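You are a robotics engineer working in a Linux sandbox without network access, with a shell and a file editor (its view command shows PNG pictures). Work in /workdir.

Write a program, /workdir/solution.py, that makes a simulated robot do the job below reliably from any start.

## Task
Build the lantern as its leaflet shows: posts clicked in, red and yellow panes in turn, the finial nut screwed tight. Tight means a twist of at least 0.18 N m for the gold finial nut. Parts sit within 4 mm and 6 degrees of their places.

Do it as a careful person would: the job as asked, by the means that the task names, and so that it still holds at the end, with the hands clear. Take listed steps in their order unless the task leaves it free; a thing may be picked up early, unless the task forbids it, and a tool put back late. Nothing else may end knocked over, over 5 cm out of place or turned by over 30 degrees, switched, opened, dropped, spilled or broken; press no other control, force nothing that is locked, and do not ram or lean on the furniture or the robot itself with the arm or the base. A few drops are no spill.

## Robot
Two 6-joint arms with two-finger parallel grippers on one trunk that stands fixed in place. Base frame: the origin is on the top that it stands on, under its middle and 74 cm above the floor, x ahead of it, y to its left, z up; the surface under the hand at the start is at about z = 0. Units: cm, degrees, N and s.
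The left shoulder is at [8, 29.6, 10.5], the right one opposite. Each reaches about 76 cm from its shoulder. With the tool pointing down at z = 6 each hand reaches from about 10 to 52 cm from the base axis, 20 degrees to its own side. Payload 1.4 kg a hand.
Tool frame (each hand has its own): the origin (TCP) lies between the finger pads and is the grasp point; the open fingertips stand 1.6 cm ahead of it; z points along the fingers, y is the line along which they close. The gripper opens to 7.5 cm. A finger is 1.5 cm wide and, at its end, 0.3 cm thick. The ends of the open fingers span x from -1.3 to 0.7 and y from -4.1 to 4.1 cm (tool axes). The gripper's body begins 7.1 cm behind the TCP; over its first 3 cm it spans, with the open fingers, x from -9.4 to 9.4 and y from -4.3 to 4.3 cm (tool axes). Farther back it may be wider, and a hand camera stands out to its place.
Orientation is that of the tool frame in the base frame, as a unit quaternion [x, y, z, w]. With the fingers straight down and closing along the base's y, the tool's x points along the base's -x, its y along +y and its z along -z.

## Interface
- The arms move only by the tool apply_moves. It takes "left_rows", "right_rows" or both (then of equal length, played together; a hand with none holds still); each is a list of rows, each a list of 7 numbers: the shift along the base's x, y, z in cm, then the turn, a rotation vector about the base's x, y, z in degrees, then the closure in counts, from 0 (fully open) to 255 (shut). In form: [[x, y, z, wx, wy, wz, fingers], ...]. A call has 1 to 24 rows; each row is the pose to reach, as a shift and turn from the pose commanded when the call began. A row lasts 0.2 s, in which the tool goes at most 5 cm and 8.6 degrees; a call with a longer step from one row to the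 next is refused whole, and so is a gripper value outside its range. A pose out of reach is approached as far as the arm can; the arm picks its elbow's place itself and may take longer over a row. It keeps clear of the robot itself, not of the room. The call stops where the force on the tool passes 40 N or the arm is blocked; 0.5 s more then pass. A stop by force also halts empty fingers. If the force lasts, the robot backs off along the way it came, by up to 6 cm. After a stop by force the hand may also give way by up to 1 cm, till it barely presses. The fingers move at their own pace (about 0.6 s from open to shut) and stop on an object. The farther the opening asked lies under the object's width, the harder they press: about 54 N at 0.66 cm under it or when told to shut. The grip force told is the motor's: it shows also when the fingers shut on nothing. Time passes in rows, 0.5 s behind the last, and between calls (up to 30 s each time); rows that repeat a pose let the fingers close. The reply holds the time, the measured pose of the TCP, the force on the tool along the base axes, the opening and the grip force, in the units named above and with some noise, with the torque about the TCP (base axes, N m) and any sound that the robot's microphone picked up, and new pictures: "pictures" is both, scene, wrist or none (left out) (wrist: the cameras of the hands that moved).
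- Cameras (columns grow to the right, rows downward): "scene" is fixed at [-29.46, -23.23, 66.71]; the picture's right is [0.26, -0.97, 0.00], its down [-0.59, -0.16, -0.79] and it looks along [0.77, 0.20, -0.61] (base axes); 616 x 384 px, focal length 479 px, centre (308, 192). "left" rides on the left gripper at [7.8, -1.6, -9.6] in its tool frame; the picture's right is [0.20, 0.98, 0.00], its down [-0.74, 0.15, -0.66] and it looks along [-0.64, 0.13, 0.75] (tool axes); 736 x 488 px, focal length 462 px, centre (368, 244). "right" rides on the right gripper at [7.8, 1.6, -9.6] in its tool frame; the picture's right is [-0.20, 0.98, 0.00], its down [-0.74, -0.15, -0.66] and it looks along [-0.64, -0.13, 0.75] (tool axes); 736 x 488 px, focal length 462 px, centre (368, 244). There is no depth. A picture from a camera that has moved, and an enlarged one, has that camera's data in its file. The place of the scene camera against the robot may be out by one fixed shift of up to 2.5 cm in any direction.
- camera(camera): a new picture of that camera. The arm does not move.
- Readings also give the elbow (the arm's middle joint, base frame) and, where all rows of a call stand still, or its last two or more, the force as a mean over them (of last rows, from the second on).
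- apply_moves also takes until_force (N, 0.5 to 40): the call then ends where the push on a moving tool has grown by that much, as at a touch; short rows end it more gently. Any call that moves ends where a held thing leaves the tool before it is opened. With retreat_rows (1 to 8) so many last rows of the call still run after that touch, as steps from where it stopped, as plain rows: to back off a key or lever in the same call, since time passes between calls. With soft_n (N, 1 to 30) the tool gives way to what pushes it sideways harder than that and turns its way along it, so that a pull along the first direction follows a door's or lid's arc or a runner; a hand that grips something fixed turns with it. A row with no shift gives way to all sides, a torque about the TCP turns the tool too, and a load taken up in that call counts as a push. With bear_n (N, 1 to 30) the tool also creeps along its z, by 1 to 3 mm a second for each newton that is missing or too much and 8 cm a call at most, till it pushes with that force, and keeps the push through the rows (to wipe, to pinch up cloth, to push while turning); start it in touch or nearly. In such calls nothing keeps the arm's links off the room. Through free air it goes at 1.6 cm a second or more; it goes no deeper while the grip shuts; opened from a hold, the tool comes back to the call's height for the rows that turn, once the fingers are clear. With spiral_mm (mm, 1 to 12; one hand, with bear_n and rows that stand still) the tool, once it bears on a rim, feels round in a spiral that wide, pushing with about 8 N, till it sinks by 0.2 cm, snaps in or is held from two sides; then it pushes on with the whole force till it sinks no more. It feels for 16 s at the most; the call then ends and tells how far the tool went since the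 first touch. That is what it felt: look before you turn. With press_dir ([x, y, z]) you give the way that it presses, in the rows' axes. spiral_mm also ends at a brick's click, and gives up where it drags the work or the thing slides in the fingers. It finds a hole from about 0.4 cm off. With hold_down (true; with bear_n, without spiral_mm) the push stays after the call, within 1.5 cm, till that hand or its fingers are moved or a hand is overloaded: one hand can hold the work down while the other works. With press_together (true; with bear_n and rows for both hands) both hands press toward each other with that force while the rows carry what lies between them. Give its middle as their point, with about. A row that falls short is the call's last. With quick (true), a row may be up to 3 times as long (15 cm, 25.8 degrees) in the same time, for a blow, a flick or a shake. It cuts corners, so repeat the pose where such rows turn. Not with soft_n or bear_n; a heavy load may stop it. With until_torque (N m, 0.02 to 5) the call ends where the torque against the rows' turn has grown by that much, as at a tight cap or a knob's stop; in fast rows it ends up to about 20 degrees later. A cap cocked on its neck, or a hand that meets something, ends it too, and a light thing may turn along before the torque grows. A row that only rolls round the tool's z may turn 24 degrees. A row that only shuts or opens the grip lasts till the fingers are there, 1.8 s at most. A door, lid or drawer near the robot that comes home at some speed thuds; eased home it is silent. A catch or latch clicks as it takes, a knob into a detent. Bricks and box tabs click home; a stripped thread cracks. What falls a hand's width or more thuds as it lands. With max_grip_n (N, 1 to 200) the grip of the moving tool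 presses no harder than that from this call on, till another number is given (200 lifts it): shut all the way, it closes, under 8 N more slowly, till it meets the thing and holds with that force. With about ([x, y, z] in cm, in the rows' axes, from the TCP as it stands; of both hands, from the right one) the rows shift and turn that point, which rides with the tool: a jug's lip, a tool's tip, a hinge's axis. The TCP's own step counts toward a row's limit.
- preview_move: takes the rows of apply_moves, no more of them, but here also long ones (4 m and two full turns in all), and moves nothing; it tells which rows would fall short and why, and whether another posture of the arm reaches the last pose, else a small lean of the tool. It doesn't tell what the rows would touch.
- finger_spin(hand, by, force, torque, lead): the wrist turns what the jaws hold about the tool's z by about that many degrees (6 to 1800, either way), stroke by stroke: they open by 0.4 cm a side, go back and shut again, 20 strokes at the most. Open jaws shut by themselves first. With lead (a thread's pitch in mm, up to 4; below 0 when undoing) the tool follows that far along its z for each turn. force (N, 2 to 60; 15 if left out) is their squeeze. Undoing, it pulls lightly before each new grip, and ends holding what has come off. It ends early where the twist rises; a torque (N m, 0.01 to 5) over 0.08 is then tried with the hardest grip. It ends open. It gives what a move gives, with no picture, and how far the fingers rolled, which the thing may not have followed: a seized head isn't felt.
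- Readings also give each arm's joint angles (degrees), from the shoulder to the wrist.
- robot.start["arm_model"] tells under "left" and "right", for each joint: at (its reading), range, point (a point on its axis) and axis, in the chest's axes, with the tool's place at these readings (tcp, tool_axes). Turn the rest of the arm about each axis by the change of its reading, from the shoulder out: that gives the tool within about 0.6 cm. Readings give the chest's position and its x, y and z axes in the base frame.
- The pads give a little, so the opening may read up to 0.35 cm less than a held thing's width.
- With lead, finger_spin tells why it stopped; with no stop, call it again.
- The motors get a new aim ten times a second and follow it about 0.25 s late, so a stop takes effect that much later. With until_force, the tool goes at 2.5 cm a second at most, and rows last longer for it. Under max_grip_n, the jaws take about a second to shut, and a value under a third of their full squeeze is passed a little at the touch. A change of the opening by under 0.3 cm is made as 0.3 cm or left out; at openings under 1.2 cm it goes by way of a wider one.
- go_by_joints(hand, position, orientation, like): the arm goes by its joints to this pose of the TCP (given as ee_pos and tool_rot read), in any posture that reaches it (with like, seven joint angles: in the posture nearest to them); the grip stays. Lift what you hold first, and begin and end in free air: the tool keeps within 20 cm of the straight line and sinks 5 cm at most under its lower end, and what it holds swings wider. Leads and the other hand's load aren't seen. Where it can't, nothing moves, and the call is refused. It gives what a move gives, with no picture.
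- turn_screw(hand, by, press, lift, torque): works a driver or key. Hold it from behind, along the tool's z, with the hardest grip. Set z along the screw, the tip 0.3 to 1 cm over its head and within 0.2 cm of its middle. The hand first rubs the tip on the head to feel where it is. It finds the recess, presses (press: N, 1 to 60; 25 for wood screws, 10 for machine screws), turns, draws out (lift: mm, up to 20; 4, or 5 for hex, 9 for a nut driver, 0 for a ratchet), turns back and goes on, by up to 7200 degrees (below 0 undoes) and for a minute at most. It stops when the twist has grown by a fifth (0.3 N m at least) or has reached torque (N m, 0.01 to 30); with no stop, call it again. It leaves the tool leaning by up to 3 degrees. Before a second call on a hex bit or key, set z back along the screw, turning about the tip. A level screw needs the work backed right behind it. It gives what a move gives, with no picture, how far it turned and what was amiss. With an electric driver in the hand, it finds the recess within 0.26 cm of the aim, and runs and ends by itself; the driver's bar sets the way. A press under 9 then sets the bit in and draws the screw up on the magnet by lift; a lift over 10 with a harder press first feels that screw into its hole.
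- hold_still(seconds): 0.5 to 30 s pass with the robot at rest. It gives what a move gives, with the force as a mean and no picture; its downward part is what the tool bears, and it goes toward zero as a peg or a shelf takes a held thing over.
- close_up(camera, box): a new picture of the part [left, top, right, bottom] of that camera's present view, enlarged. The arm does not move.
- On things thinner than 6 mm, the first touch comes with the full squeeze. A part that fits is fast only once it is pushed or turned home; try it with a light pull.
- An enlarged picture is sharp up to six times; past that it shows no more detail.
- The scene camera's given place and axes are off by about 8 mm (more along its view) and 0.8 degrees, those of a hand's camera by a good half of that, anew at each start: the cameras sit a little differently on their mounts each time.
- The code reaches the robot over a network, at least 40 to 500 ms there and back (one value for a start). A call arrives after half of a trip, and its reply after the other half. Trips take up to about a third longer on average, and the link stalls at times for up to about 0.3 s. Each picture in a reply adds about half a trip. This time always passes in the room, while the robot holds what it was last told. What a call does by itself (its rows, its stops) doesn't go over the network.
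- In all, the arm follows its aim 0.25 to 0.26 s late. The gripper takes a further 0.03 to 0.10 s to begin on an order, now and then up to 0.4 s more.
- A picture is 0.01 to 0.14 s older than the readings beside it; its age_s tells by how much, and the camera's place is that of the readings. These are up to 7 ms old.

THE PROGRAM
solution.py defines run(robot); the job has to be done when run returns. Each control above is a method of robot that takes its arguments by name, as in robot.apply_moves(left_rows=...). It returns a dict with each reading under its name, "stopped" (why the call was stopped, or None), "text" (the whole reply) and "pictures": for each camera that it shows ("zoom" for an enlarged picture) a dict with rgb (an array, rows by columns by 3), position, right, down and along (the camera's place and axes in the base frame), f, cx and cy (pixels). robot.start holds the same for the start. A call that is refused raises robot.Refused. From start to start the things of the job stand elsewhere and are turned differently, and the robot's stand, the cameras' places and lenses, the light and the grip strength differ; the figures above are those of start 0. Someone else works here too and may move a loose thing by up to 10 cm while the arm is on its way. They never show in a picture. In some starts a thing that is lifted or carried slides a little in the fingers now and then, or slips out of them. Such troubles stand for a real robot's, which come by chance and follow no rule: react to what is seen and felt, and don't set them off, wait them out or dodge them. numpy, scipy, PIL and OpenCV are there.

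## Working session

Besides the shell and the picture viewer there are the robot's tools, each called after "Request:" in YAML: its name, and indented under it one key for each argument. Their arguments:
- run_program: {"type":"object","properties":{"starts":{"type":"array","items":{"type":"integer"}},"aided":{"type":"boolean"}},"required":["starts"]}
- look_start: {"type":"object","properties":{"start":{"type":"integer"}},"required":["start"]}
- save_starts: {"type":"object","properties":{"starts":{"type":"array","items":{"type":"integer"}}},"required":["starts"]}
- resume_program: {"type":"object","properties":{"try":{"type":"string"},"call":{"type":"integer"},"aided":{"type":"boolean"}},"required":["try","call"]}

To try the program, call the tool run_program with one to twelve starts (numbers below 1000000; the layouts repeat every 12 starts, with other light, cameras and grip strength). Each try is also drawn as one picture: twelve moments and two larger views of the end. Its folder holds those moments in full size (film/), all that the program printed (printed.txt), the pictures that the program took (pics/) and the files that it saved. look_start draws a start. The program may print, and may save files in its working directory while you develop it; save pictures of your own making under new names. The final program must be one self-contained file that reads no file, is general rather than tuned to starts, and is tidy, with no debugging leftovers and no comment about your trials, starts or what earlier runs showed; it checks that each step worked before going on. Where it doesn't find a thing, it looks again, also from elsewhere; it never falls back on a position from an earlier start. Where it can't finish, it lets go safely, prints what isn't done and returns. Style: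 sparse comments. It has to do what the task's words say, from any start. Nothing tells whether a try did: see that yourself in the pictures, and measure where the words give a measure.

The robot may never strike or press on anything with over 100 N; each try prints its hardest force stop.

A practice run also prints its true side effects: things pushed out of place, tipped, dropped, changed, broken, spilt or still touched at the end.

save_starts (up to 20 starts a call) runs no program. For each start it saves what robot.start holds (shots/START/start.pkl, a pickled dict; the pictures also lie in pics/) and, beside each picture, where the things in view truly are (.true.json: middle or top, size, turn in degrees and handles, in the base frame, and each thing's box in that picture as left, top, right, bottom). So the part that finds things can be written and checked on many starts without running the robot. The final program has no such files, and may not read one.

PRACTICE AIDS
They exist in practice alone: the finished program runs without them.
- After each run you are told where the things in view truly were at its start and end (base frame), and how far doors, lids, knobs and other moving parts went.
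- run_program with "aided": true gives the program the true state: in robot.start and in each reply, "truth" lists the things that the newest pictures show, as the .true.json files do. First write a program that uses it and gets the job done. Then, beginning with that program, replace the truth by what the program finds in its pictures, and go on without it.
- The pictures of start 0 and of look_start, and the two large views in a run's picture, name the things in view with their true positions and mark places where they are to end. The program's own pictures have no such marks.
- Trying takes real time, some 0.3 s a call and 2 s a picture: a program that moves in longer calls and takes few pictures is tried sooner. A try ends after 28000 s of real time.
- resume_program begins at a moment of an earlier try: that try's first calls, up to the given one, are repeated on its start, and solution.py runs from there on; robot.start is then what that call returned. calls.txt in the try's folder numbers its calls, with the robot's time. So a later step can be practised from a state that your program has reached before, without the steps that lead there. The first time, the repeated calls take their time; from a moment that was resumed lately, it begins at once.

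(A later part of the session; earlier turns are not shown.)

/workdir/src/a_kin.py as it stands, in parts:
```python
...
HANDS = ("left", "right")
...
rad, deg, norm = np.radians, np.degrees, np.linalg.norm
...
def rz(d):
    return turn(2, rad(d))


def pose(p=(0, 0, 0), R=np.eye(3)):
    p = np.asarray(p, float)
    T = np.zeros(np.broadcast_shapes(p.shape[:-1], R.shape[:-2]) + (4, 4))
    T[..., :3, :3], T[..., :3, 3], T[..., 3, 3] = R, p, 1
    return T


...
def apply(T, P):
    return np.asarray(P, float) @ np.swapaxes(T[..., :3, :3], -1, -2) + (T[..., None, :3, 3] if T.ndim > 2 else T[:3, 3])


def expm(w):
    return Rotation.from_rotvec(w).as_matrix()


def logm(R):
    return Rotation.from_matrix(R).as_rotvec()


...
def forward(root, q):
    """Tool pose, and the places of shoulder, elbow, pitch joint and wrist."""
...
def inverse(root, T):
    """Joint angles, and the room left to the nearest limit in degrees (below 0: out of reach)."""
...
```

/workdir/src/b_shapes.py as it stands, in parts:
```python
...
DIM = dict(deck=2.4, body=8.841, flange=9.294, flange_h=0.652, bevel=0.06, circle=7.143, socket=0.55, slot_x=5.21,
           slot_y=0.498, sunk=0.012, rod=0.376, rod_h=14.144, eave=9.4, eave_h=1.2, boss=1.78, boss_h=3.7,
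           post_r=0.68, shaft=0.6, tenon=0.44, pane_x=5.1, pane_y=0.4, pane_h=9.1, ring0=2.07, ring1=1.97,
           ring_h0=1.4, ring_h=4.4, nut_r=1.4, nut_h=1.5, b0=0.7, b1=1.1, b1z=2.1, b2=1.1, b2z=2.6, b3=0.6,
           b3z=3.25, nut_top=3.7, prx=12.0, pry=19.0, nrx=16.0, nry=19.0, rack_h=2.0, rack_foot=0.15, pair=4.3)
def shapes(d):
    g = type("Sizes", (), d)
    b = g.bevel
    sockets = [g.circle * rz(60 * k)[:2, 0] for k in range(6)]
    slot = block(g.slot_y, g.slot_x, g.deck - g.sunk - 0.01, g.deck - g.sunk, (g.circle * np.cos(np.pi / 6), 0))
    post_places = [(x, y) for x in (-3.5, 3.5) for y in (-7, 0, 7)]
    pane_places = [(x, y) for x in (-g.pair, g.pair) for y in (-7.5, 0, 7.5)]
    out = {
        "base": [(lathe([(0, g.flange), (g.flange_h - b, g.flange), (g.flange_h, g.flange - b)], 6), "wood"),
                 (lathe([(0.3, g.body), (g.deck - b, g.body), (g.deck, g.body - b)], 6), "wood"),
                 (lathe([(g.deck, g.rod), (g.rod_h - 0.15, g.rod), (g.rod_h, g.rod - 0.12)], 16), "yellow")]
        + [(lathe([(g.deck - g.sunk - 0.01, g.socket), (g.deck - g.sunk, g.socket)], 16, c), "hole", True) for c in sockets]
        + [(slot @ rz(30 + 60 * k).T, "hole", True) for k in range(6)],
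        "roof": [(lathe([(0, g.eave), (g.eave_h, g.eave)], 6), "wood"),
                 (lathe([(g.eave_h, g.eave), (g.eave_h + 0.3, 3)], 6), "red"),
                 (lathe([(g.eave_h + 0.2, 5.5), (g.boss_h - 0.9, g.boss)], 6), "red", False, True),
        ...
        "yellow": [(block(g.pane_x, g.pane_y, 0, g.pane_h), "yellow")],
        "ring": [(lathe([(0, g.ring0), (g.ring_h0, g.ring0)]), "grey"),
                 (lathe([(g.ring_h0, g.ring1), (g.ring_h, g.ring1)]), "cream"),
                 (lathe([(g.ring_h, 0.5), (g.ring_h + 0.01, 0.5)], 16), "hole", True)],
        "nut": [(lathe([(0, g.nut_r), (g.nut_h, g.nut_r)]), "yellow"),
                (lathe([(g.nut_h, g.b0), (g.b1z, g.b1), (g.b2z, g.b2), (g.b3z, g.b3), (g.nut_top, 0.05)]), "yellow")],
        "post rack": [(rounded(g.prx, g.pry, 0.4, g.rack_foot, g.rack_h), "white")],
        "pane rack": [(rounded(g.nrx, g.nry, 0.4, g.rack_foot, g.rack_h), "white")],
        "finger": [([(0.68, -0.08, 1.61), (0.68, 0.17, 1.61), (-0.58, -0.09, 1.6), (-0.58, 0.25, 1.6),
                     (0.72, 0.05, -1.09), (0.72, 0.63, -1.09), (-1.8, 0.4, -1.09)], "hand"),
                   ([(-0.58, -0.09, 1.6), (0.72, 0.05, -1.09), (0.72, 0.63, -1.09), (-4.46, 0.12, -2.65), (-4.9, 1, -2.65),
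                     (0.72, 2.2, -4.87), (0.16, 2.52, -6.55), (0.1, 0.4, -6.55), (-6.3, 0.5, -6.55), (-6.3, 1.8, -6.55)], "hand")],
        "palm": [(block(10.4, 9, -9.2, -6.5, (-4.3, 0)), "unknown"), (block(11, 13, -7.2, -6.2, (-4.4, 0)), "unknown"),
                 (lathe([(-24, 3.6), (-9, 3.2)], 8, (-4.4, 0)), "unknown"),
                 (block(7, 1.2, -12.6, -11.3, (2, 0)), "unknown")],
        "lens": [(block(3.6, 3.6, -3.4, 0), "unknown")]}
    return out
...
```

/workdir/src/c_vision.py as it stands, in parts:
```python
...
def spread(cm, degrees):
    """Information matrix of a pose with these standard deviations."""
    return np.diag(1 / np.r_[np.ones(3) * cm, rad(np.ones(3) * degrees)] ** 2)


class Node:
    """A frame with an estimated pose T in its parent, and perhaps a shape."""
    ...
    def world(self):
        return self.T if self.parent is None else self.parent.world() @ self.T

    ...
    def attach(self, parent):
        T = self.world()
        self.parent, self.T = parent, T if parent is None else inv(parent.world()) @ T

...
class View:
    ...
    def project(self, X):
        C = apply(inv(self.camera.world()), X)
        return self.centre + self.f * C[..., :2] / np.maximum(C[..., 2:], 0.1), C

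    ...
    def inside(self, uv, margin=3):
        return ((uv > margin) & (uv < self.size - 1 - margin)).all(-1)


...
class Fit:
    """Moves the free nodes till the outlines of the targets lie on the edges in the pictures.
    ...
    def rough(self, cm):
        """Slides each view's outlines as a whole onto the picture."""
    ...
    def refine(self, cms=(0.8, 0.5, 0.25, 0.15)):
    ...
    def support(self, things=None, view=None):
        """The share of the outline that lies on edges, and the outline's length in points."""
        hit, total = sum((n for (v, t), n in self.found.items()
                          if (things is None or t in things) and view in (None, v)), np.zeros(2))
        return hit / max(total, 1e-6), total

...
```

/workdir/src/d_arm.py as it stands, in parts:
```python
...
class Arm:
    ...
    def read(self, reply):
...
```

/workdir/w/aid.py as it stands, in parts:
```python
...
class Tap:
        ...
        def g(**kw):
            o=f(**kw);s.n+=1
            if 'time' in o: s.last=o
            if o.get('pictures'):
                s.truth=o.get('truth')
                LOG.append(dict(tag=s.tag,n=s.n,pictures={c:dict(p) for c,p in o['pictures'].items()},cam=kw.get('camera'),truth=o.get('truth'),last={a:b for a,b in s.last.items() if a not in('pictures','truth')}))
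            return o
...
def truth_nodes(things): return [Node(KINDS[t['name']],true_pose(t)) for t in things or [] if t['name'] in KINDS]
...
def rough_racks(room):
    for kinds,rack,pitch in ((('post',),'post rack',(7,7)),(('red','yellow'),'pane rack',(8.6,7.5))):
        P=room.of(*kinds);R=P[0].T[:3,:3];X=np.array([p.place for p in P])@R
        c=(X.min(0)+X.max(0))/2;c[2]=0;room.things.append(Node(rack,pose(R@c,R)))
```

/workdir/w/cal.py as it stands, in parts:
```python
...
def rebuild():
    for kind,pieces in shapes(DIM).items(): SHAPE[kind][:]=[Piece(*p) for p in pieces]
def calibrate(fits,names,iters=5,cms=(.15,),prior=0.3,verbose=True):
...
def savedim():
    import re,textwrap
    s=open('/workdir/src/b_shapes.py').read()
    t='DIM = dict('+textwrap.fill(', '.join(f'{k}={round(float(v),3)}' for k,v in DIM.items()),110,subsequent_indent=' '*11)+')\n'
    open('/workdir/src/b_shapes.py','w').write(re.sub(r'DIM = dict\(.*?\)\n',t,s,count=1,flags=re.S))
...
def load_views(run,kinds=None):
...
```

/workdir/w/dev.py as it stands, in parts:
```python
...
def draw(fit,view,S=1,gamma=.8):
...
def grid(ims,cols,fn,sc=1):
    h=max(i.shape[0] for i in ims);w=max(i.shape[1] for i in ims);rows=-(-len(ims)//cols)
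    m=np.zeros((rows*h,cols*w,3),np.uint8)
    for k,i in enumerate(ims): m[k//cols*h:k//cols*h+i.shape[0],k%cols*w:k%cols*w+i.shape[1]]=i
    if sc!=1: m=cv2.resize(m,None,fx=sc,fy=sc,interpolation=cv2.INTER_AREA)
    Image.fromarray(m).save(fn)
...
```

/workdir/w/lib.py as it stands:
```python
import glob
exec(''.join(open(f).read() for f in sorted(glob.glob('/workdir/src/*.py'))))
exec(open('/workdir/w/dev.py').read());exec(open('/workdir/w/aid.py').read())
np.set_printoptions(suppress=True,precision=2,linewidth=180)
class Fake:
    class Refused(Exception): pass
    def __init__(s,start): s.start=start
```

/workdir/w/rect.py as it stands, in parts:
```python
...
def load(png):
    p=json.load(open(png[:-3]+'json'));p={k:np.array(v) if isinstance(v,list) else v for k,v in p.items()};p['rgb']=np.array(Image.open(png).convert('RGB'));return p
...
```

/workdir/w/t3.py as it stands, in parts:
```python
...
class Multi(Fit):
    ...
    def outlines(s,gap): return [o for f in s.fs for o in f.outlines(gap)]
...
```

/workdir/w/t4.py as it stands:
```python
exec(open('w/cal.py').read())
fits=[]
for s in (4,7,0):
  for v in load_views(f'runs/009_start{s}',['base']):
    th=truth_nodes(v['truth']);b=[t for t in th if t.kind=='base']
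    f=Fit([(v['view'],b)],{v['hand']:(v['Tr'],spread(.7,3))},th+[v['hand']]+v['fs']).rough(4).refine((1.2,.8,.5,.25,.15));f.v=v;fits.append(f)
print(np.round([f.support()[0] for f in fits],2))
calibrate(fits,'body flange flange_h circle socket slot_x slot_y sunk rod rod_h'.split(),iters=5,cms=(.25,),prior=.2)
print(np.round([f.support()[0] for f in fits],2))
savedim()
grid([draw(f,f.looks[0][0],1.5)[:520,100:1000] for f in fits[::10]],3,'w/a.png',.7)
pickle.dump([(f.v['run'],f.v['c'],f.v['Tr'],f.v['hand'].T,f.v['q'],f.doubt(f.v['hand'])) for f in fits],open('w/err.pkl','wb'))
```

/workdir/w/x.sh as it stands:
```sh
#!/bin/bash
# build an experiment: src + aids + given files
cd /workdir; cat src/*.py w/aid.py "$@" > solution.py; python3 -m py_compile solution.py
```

View /workdir/w/a.png

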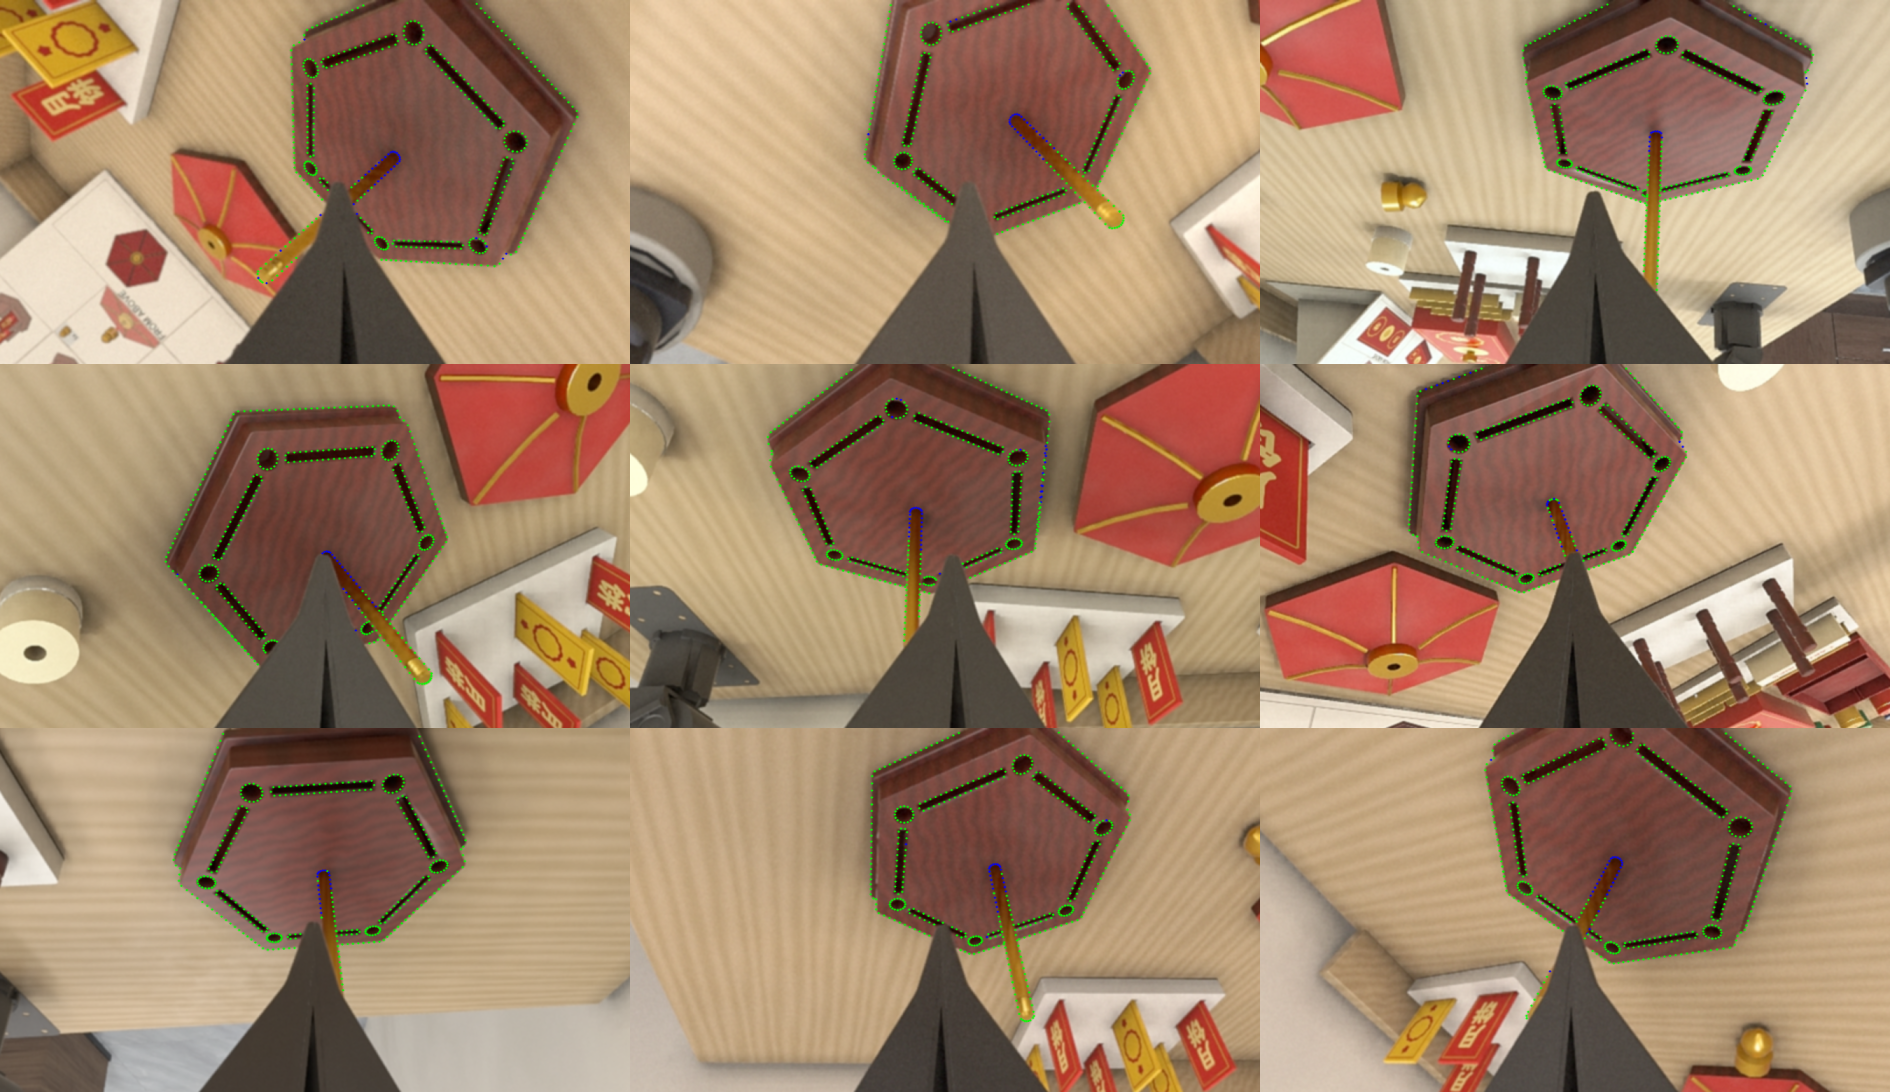

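```bash
cd /workdir && sed -i "s/^calibrate(fits,.*/DIM.update(rod_h=14.3,flange=9.4,body=8.94,circle=7.22,slot_x=5.27,sunk=0.01);rebuild();calibrate(fits,'deck body flange_h circle socket slot_x slot_y rod'.split(),iters=4,cms=(.25,),prior=.2)/" w/t4.py && python3 w/t4.py | grep -v '^[ \[]' && cat > w/t5.py <<'E'
exec(open('w/lib.py').read())
D=pickle.load(open('w/err.pkl','rb'))
from scipy.optimize import least_squares
for run in sorted({d[0] for d in D}):
  for c in HANDS:
    S=[d for d in D if d[0]==run and d[1]==c];root=np.array([6,30 if c=='left' else -30,10.5])
    Tr=np.array([d[2] for d in S]);Tt=np.array([d[3] for d in S]);q=np.array([d[4] for d in S])
    def err(T): return np.c_[(Tt-T)[:,:3,3]*10,deg(logm(Tt[:,:3,:3]@T[:,:3,:3].transpose(0,2,1)))]
    e=err(Tr);print(run,c,'\n raw mean',e.mean(0),'std',e.std(0), 'fit sd',np.sqrt(np.diag(np.mean([d[5] for d in S],0)))*[10,10,10,57,57,57])
    dq=deg(inverse(root,Tt)[0]-q);print(' dq mean',dq.mean(0),'std',dq.std(0))
    W=np.array([1,1,1,4,4,4])
    def model(x): return pose(x[12:15]*.1,rz(x[15]))@forward(root,q+rad(x[:6]))[0]@pose(x[6:9]*.1,expm(rad(x[9:12])))
    r=least_squares(lambda x:np.r_[(err(model(x))*W).ravel(),x[:6]/2,x[6:9]/1,x[9:12]/.4,x[12:15]/.5,x[15]/.05],np.zeros(16))
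    print(' x',r.x,'res',err(model(r.x)).std(0))
    if run.endswith('4'): print(np.c_[deg(q).round(),dq])
E
python3 w/t5.py
```

```text
0 support 0.93 rms mm 0.338
1 support 0.933 rms mm 0.299
2 support 0.934 rms mm 0.253
3 support 0.933 rms mm 0.253
deck=2.473(0.010), body=8.949(0.005), flange_h=0.718(0.024), circle=7.231(0.003), socket=0.559(0.003), slot_x=5.278(0.010), slot_y=0.507(0.003), rod=0.381(0.003)
runs/009_start0 left 
 raw mean [-4.78 -0.06  0.23 -0.59  0.69  0.39] std [1.52 0.88 1.66 0.24 0.23 0.27] fit sd [0.51 0.58 0.57 0.16 0.18 0.16]
 dq mean [-0.22 -0.84  1.2  -0.48 -0.67 -0.91] std [0.26 0.39 0.51 0.43 0.15 0.18]
 x [-0.14 -0.36  1.07 -0.77 -0.86 -0.71  0.81  0.06 -2.78 -0.21 -0.05 -0.04 -0.72  0.1  -0.02  0.04] res [0.93 0.89 1.22 0.2  0.21 0.19]
runs/009_start0 right 
 raw mean [-4.73 -0.74  4.98  0.21 -0.56  2.94] std [1.65 0.98 0.87 0.33 0.69 0.16] fit sd [0.69 0.64 0.57 0.17 0.22 0.17]
 dq mean [ 0.23 -0.59 -0.58  1.01  0.61 -2.77] std [0.45 0.34 0.39 0.17 0.11 0.48]
 x [-0.04 -0.23 -0.14  0.22  0.96 -2.87  1.27  0.66 -3.18  0.19 -0.25 -0.2  -0.82 -0.55 -0.12 -0.05] res [1.   0.77 0.44 0.06 0.07 0.09]
runs/009_start4 left 
 raw mean [-2.88  0.09  0.14  0.22 -0.08 -1.01] std [1.83 1.33 1.35 0.54 0.21 0.2 ] fit sd [0.58 0.64 0.57 0.18 0.2  0.17]
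 dq mean [-0.41 -0.08 -0.01  0.33 -0.1   0.62] std [0.33 0.29 0.27 0.42 0.27 0.3 ]
 x [-0.23  0.24  0.35 -0.21 -0.44  0.9   0.38  0.4  -3.4  -0.5  -0.01 -0.01 -0.7   0.1   0.07  0.04] res [1.01 0.56 1.04 0.19 0.18 0.18]
[[ -81.      1.    102.     45.     20.   -101.     -0.87    0.31   -0.28    1.22   -0.08    0.39]
 [ -67.     14.     74.     82.      1.     54.     -0.33   -0.09   -0.06    0.1    -0.06    0.45]
 [ -78.      8.     90.     67.     18.     64.     -0.78    0.36   -0.36    0.62   -0.19    0.38]
 [ -59.     18.     72.     80.     -7.     39.     -0.34   -0.17   -0.17    0.23    0.19    0.64]
 [ -60.      6.     88.     69.     -7.     51.     -0.13   -0.46    0.23    0.12   -0.01    0.77]
 [ -64.     11.     81.     80.     -4.     81.     -0.07   -0.22    0.06   -0.03   -0.48    0.63]
 [ -55.     11.     89.     54.    -21.    -68.     -0.31   -0.09   -0.24    0.94    0.07    1.17]
 [ -66.     16.     73.     79.    -10.     33.     -0.31   -0.12    0.05    0.06    0.17    0.38]
 [ -81.     11.     84.     73.     15.     23.     -0.99    0.15    0.14    0.32    0.09    0.14]
 [ -49.     17.     74.     76.    -19.    111.      0.21   -0.42    0.32   -0.22   -0.59    1.05]
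 [ -79.     14.     77.     80.     13.     63.     -0.63    0.31   -0.32    0.37   -0.26    0.41]
 [ -65.     12.     82.     67.    -11.    -27.     -0.46   -0.01   -0.15    0.64    0.18    0.87]
 [ -57.     15.     75.     72.     -7.     78.     -0.14   -0.66    0.67   -0.31   -0.53    1.01]
 [ -75.      3.     91.     68.      6.    -13.     -0.68   -0.06    0.05    0.57    0.16    0.35]]
runs/009_start4 right 
 raw mean [-0.49 -4.2   0.85 -1.57 -0.16  0.99] std [0.83 0.74 0.56 0.3  0.16 0.15] fit sd [0.66 0.61 0.51 0.17 0.22 0.17]
 dq mean [ 0.04  0.37 -0.73  1.43 -0.96 -1.2 ] std [0.43 0.33 0.38 0.23 0.29 0.36]
 x [-0.25  0.37 -0.56  1.21 -0.78 -1.39  0.62  0.74 -0.54  0.28 -0.04 -0.15 -0.33  0.   -0.04 -0.02] res [0.58 0.45 0.48 0.14 0.19 0.12]
[[ 37.   -10.   103.    76.     6.   -91.    -0.49   0.13  -0.35   1.13  -0.78  -1.66]
 [ 55.   -26.   111.    76.    -4.    97.     0.07   0.76  -1.05   1.71  -0.82  -1.06]
 [ 32.    -6.   100.    77.    16.    84.     0.43   0.53  -1.17   1.58  -1.38  -0.91]
 [ 68.   -15.   104.    82.    -9.    51.     0.46   0.71  -0.79   1.7   -1.01  -0.64]
 [ 17.   -15.   114.    79.    27.    46.     0.29   0.48  -1.06   1.26  -1.14  -1.07]
 [ 23.   -31.   115.    73.    12.   -87.    -0.6   -0.32  -0.08   1.11  -0.61  -1.77]
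 [  7.   -21.   111.    80.    26.   -93.    -0.68  -0.05  -0.38   1.19  -0.65  -1.92]
 [ 29.   -14.   100.    80.    23.    59.     0.12   0.29  -0.93   1.49  -1.25  -1.18]
 [ 48.   -17.   112.    73.     1.    98.    -0.24   0.62  -1.01   1.6   -0.76  -1.4 ]
 [ 49.   -14.   104.    81.     4.    64.     0.35   0.7   -1.04   1.58  -1.16  -0.95]
 [ 65.   -12.   109.    79.   -16.   -81.     0.04   0.2   -0.26   1.18  -0.98  -1.07]
 [ 40.   -25.   111.    80.     7.    21.     0.68   0.52  -0.94   1.59  -1.41  -0.89]
 [ 59.   -23.   115.    72.   -11.   103.    -0.38   0.67  -1.05   1.72  -0.42  -1.33]
 [ 54.   -18.   110.    79.   -10.   -20.     0.46  -0.04  -0.13   1.2   -1.07  -0.96]]
runs/009_start7 left 
 raw mean [ 3.25 12.61 -1.49  2.56  2.04  2.06] std [1.74 1.31 2.01 0.25 0.38 0.15] fit sd [0.58 0.65 0.63 0.17 0.21 0.17]
 dq mean [ 1.5   1.12 -1.86  4.02 -0.36 -0.74] std [0.22 0.54 0.95 0.58 0.29 0.15]
 x [ 1.52  0.82 -0.68  3.04 -0.49 -0.74  0.17 -0.19 -2.43 -0.28  0.03 -0.01  0.55  0.03  0.4  -0.03] res [0.92 0.84 0.56 0.2  0.17 0.13]
runs/009_start7 right 
 raw mean [-3.05 -1.58  2.27  0.39  1.93 -0.87] std [1.97 1.1  2.65 0.66 0.29 0.19] fit sd [0.68 0.7  0.57 0.19 0.22 0.17]
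 dq mean [-0.69  0.51 -0.82  1.82  1.38  0.41] std [0.27 0.29 0.51 0.28 0.16 0.29]
 x [-1.16  0.51 -0.46  1.33  1.86 -0.    1.29  0.55 -1.08  0.43 -0.14 -0.07 -0.19 -0.09 -0.05 -0.01] res [1.03 0.56 0.9  0.12 0.15 0.1 ]
```

```bash
cd /workdir
python3 - <<'E'
s=open('src/b_shapes.py').read()
i=s.index('        "finger": [');j=s.index('        "palm"')
s=s[:i]+'''        "finger": [([(0.75, -0.08, 1.39), (0.75, 0.17, 1.39), (-0.51, -0.09, 1.38), (-0.51, 0.25, 1.38),
                     (0.79, 0.05, -1.31), (0.79, 0.63, -1.31), (-1.7, 0.4, -1.31)], "hand"),
                   ([(-0.51, -0.09, 1.38), (0.79, 0.05, -1.31), (0.79, 0.63, -1.31), (-4.39, 0.12, -2.87), (-4.8, 1, -2.87),
                     (0.79, 2.2, -5.09), (0.23, 2.52, -6.77), (0.2, 0.4, -6.77), (-6.2, 0.5, -6.77), (-6.2, 1.8, -6.77)], "hand")],
'''+s[j:]
s=s.replace('''    post_places = [(x, y) for x in (-3.5, 3.5) for y in (-7, 0, 7)]
    pane_places = [(x, y) for x in (-g.pair, g.pair) for y in (-7.5, 0, 7.5)]
''','')
open('src/b_shapes.py','w').write(s)
E
cat >> w/cal.py <<'E'
from scipy.optimize import least_squares
def calibrated_views(run):
    V=load_views(run)
    for c in HANDS:
        root=np.array([6,30 if c=='left' else -30,10.5]);S=[v for v in V if v['c']==c and v['tag'].endswith('base')][::2]
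        for v in S:
            th=truth_nodes(v['truth']);b=[t for t in th if t.kind=='base']
            Fit([(v['view'],b)],{v['hand']:(v['Tr'],spread(.7,3))},th+[v['hand']]+v['fs']).rough(4).refine((1.2,.8,.5,.25,.15))
        Tt=np.array([v['hand'].T for v in S]);q=np.array([v['q'] for v in S])
        err=lambda T:np.c_[(Tt-T)[:,:3,3]*10,4*deg(logm(Tt[:,:3,:3]@T[:,:3,:3].transpose(0,2,1)))]
        model=lambda x,q:forward(root,q+rad(x[:6]))[0]@pose(x[6:9]*.1,expm(rad(x[9:12])))
        x=least_squares(lambda x:np.r_[err(model(x,q)).ravel(),x[:6]/2,x[6:9]/1,x[9:12]/.4],np.zeros(12)).x
        for v in V:
            if v['c']==c: v['Tc']=model(x,v['q']);v['hand'].T=v['Tc'].copy()
    return V
class R0:
    def __init__(s,t): s.things=t
    def of(s,*k): return [t for t in s.things if t.kind in k]
FLAT=np.diag(1/np.r_[.15,.15,.01,rad([.05,.05,1])]**2)
E
cat > w/t6.py <<'E'
exec(open('w/cal.py').read())
V=[v for s in (4,7,0) for v in calibrated_views(f'runs/009_start{s}')]
def fits_for(kind,tags=None):
    out=[]
    for v in V:
        if tags and v['tag'].split(' ',1)[1] not in tags: continue
        r=R0(truth_nodes(v['start']['truth']));rough_racks(r)
        for t in truth_nodes(v['truth']):
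            if t.kind=='ring': r.of('ring')[0].T=t.T
        t=r.of(kind)[0];tg=[t]
        if 'rack' in kind:
            for p in r.of(*(('post',) if kind=='post rack' else ('red','yellow'))): p.attach(t);tg.append(p)
        uv,C=v['view'].project(t.place)
        if not v['view'].inside(uv,30) or norm(C)>42: continue
        v['hand'].T=v['Tc'].copy();hand=Node('palm',v['Tc']);cam=Node('lens',v['view'].camera.T,hand);import copy;view=copy.copy(v['view']);view.camera=cam
        fs=[Node('finger',f.T,hand) for f in v['fs']]
        free={hand:(v['Tc'].copy(),spread(.2,.4)),t:(t.T.copy(),FLAT if kind!='nut' else spread(.3,10))}
        f=Fit([(view,tg)],free,r.things+[hand]+fs)
        if not f.outlines(5): continue
        f.refine((.8,.5,.25,.15));f.v=v;f.t=t
        if f.support()[1]>(60 if kind not in('ring','nut') else 25): out.append(f)
    return out
def sheet(fits,fn,half,n=8):
    ims=[]
    for f in fits[:n]:
        view=f.looks[0][0];uv,C=view.project(apply(f.t.world(),[0,0,2]));h=half*view.f/C[2];S=230/h
        im=draw(f,view,S);c=((uv+.5)*S).astype(int);im=np.pad(im,((300,300),(300,300),(0,0)));ims.append(im[c[1]+70:c[1]+530,c[0]+70:c[0]+530])
    grid(ims,4,fn)
if __name__=='__main__':
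  for kind,names,fn,half in (('post rack','prx pry rack_h rack_foot post_r shaft','a',13),('pane rack','nrx nry rack_h rack_foot pane_x pane_y pane_h','b',14)):
    F=fits_for(kind);print(kind,np.round([f.support()[0] for f in F],2))
    calibrate(F,names.split(),iters=5,cms=(1.,) if 0 else (.5,),prior=.5);print(np.round([f.support()[0] for f in F],2))
    F.sort(key=lambda f:-f.support()[1]);sheet(F,f'w/{fn}.png',half)
  savedim()
E
python3 w/t6.py
```

```text
post rack [0.98 0.95 0.86 0.96 0.95 0.96 0.95 0.92 0.9  0.98 0.52 0.83 0.89 0.94 0.87 0.94 0.96 0.93 0.85 0.92 0.82 0.89 0.85]
0 support 0.906 rms mm 0.476
1 support 0.925 rms mm 0.372
2 support 0.929 rms mm 0.292
3 support 0.927 rms mm 0.231
4 support 0.927 rms mm 0.23
prx=11.955(0.008), pry=18.951(0.010), rack_h=1.992(0.008), rack_foot=0.177(0.009), post_r=0.674(0.001), shaft=0.607(0.001)
[0.98 0.93 0.88 0.95 0.95 0.96 0.96 0.96 0.91 0.99 0.95 0.88 0.94 0.96 0.88 0.94 0.96 0.93 0.82 0.91 0.9  0.89 0.89]
pane rack [0.97 0.97 0.96 0.97 0.95 0.99 0.98 0.96 0.97 1.   0.95 0.97 0.96 0.97 0.97 0.98]
0 support 0.971 rms mm 0.359
1 support 0.968 rms mm 0.301
2 support 0.97 rms mm 0.244
3 support 0.969 rms mm 0.215
4 support 0.968 rms mm 0.214
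nrx=16.018(0.012), nry=18.993(0.010), rack_h=1.921(0.052), rack_foot=0.168(0.052), pane_x=5.052(0.004), pane_y=0.380(0.003), pane_h=9.028(0.050)
[0.98 0.97 0.96 0.95 0.94 0.97 0.97 0.9  0.97 0.98 0.99 0.98 0.98 0.98 0.97 1.  ]
```

View /workdir/w/a.png

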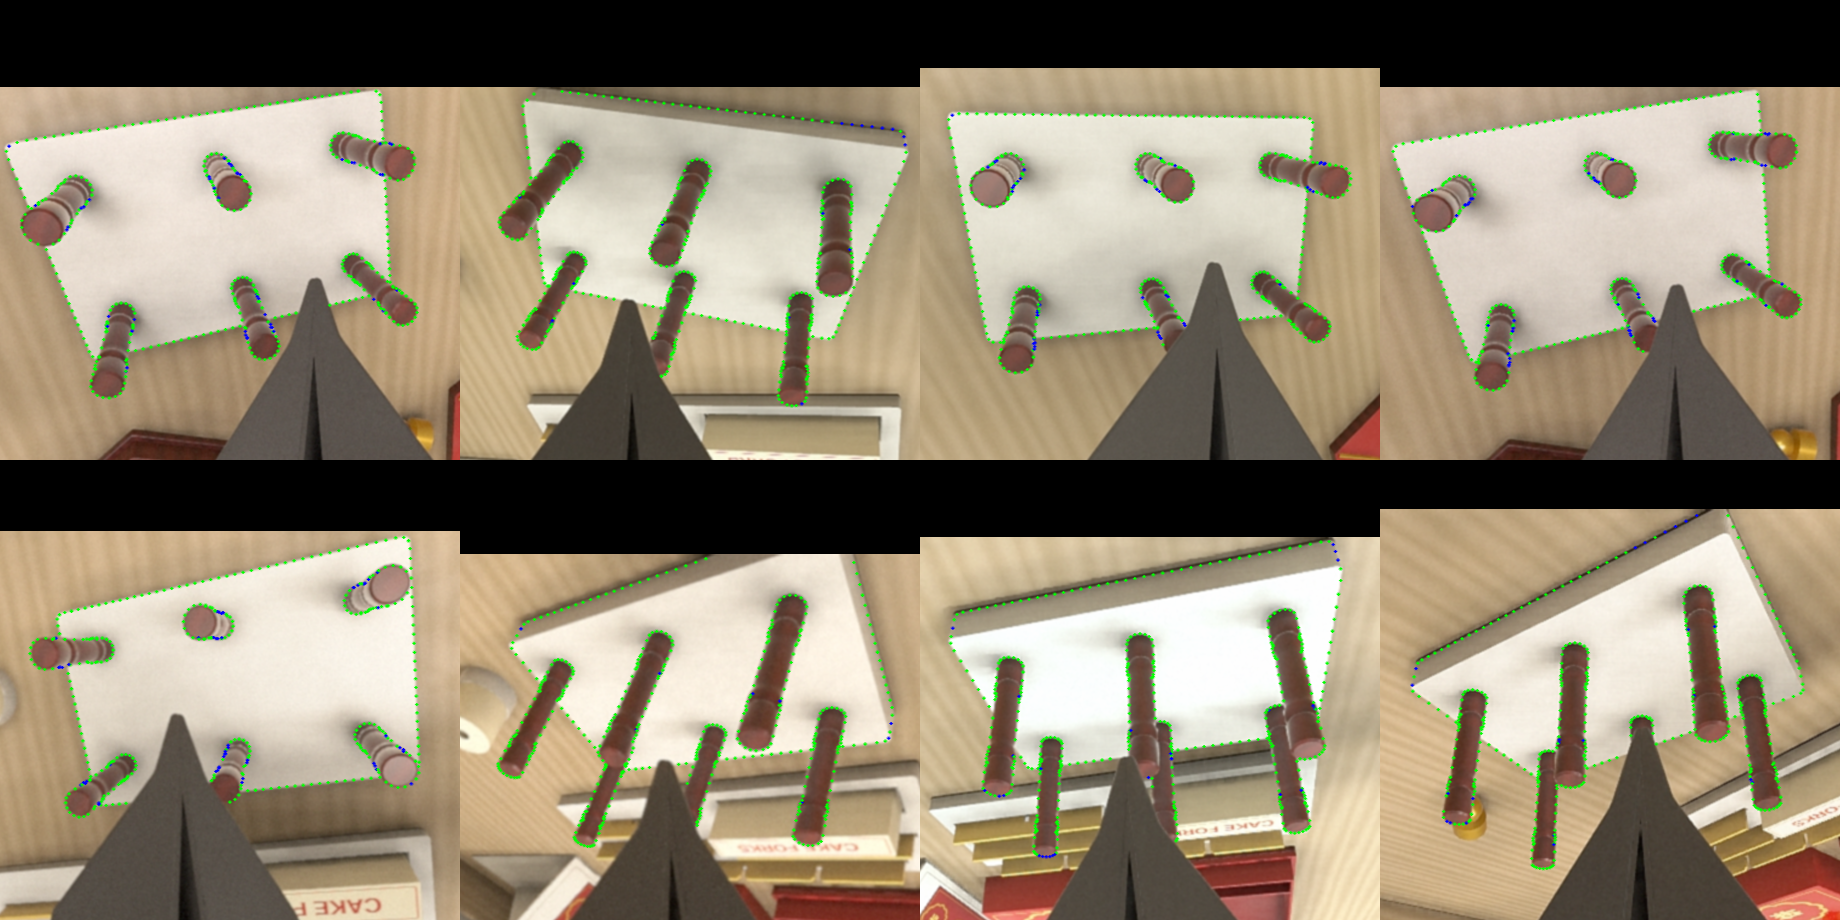

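View /workdir/w/b.png

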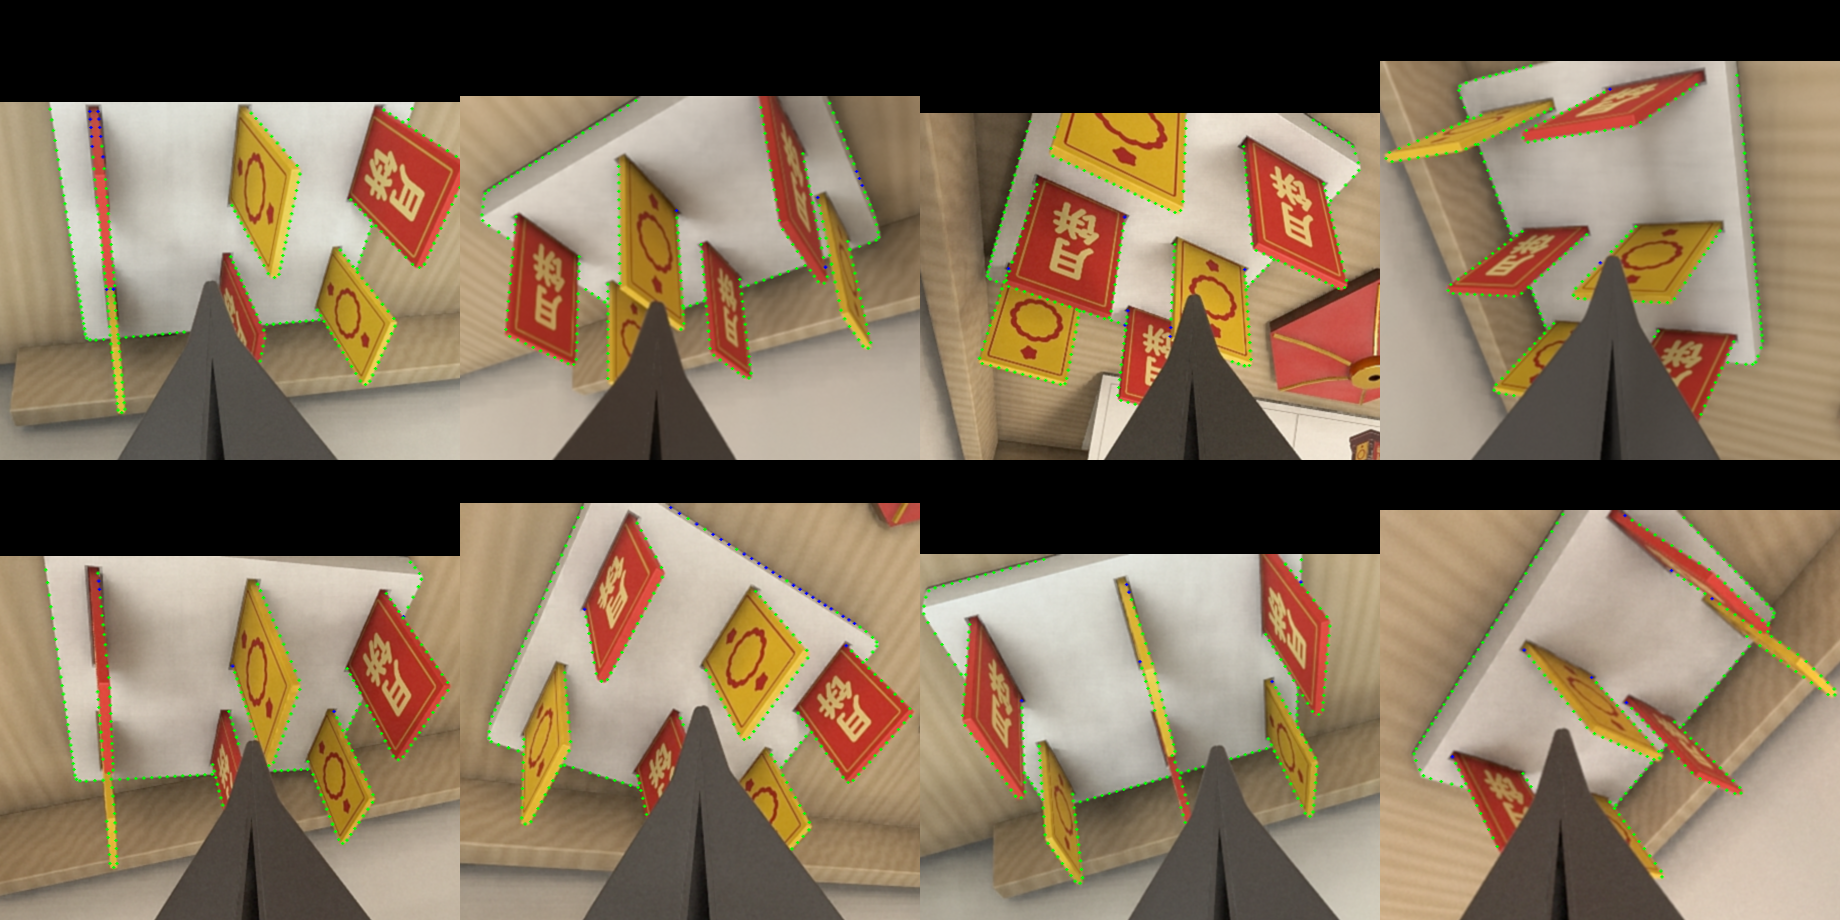

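```bash
cd /workdir && cat > w/t7.py <<'E'
exec(open('w/t6.py').read().split("if __name__")[0])
DIM.update(prx=12,pry=19,nrx=16,nry=19,rack_h=2,rack_foot=.17,pane_x=5.06,pane_y=.39,pane_h=9.1);rebuild()
F=fits_for('roof');print(np.round([f.support()[0] for f in F],2))
calibrate(F,'eave eave_h boss boss_h'.split(),iters=4,cms=(.4,),prior=.3)
F.sort(key=lambda f:-f.support()[1]);sheet(F,'w/a.png',11,4)
F=fits_for('ring');print(np.round([f.support()[0] for f in F],2))
calibrate(F,'ring0 ring1 ring_h0 ring_h'.split(),iters=4,cms=(.3,),prior=.2)
F.sort(key=lambda f:-f.support()[1]);sheet(F,'w/b.png',4,4)
savedim()
ims=[]
for v in V:
    if v['zoom'] and v['tag'].endswith('nut'):
        t=[t for t in truth_nodes(v['start']['truth']) if t.kind=='nut'][0];uv,C=v['view'].project(apply(t.T,[0,0,1.85]));h=int(2.8*v['view'].f/C[2]);c=uv.astype(int)+200
        ims.append(cv2.resize(np.pad(v['view'].rgb,((200,200),(200,200),(0,0)))[c[1]-h:c[1]+h,c[0]-h:c[0]+h].astype(np.uint8),(460,460),interpolation=cv2.INTER_CUBIC))
grid([np.array(Image.open('w/a.png')),np.array(Image.open('w/b.png')),np.hstack(ims[:4]),np.hstack(ims[5:9])],1,'w/a.png',.9)
E
python3 w/t7.py
```

```text
[0.83 0.84 0.91 0.91 0.87 0.78 0.93 0.91 0.93 0.93 0.75 0.93 0.94 0.91 0.85 0.95 0.88 0.81 0.81 0.88 0.86 0.74 0.9  0.82 0.9  0.8  0.7 ]
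0 support 0.851 rms mm 0.466
1 support 0.916 rms mm 0.229
2 support 0.916 rms mm 0.166
3 support 0.918 rms mm 0.154
eave=9.414(0.013), eave_h=1.105(0.007), boss=1.895(0.005), boss_h=3.597(0.010)
[0.82 0.72 0.71 0.86 0.8  0.74 0.81 0.7  0.69 0.78 0.75 0.71 0.97 0.8  0.89 0.74 0.88 0.82 0.83 0.75 0.81 0.91 0.75 0.96 0.56 0.94 0.76 0.91 0.84 0.96 0.85 0.73 0.71 0.86 0.83
 0.87 0.83 0.76 0.99 0.78]
0 support 0.803 rms mm 0.259
1 support 0.809 rms mm 0.18
2 support 0.805 rms mm 0.147
3 support 0.805 rms mm 0.136
ring0=2.115(0.005), ring1=2.016(0.003), ring_h0=1.419(0.010), ring_h=4.421(0.009)
```

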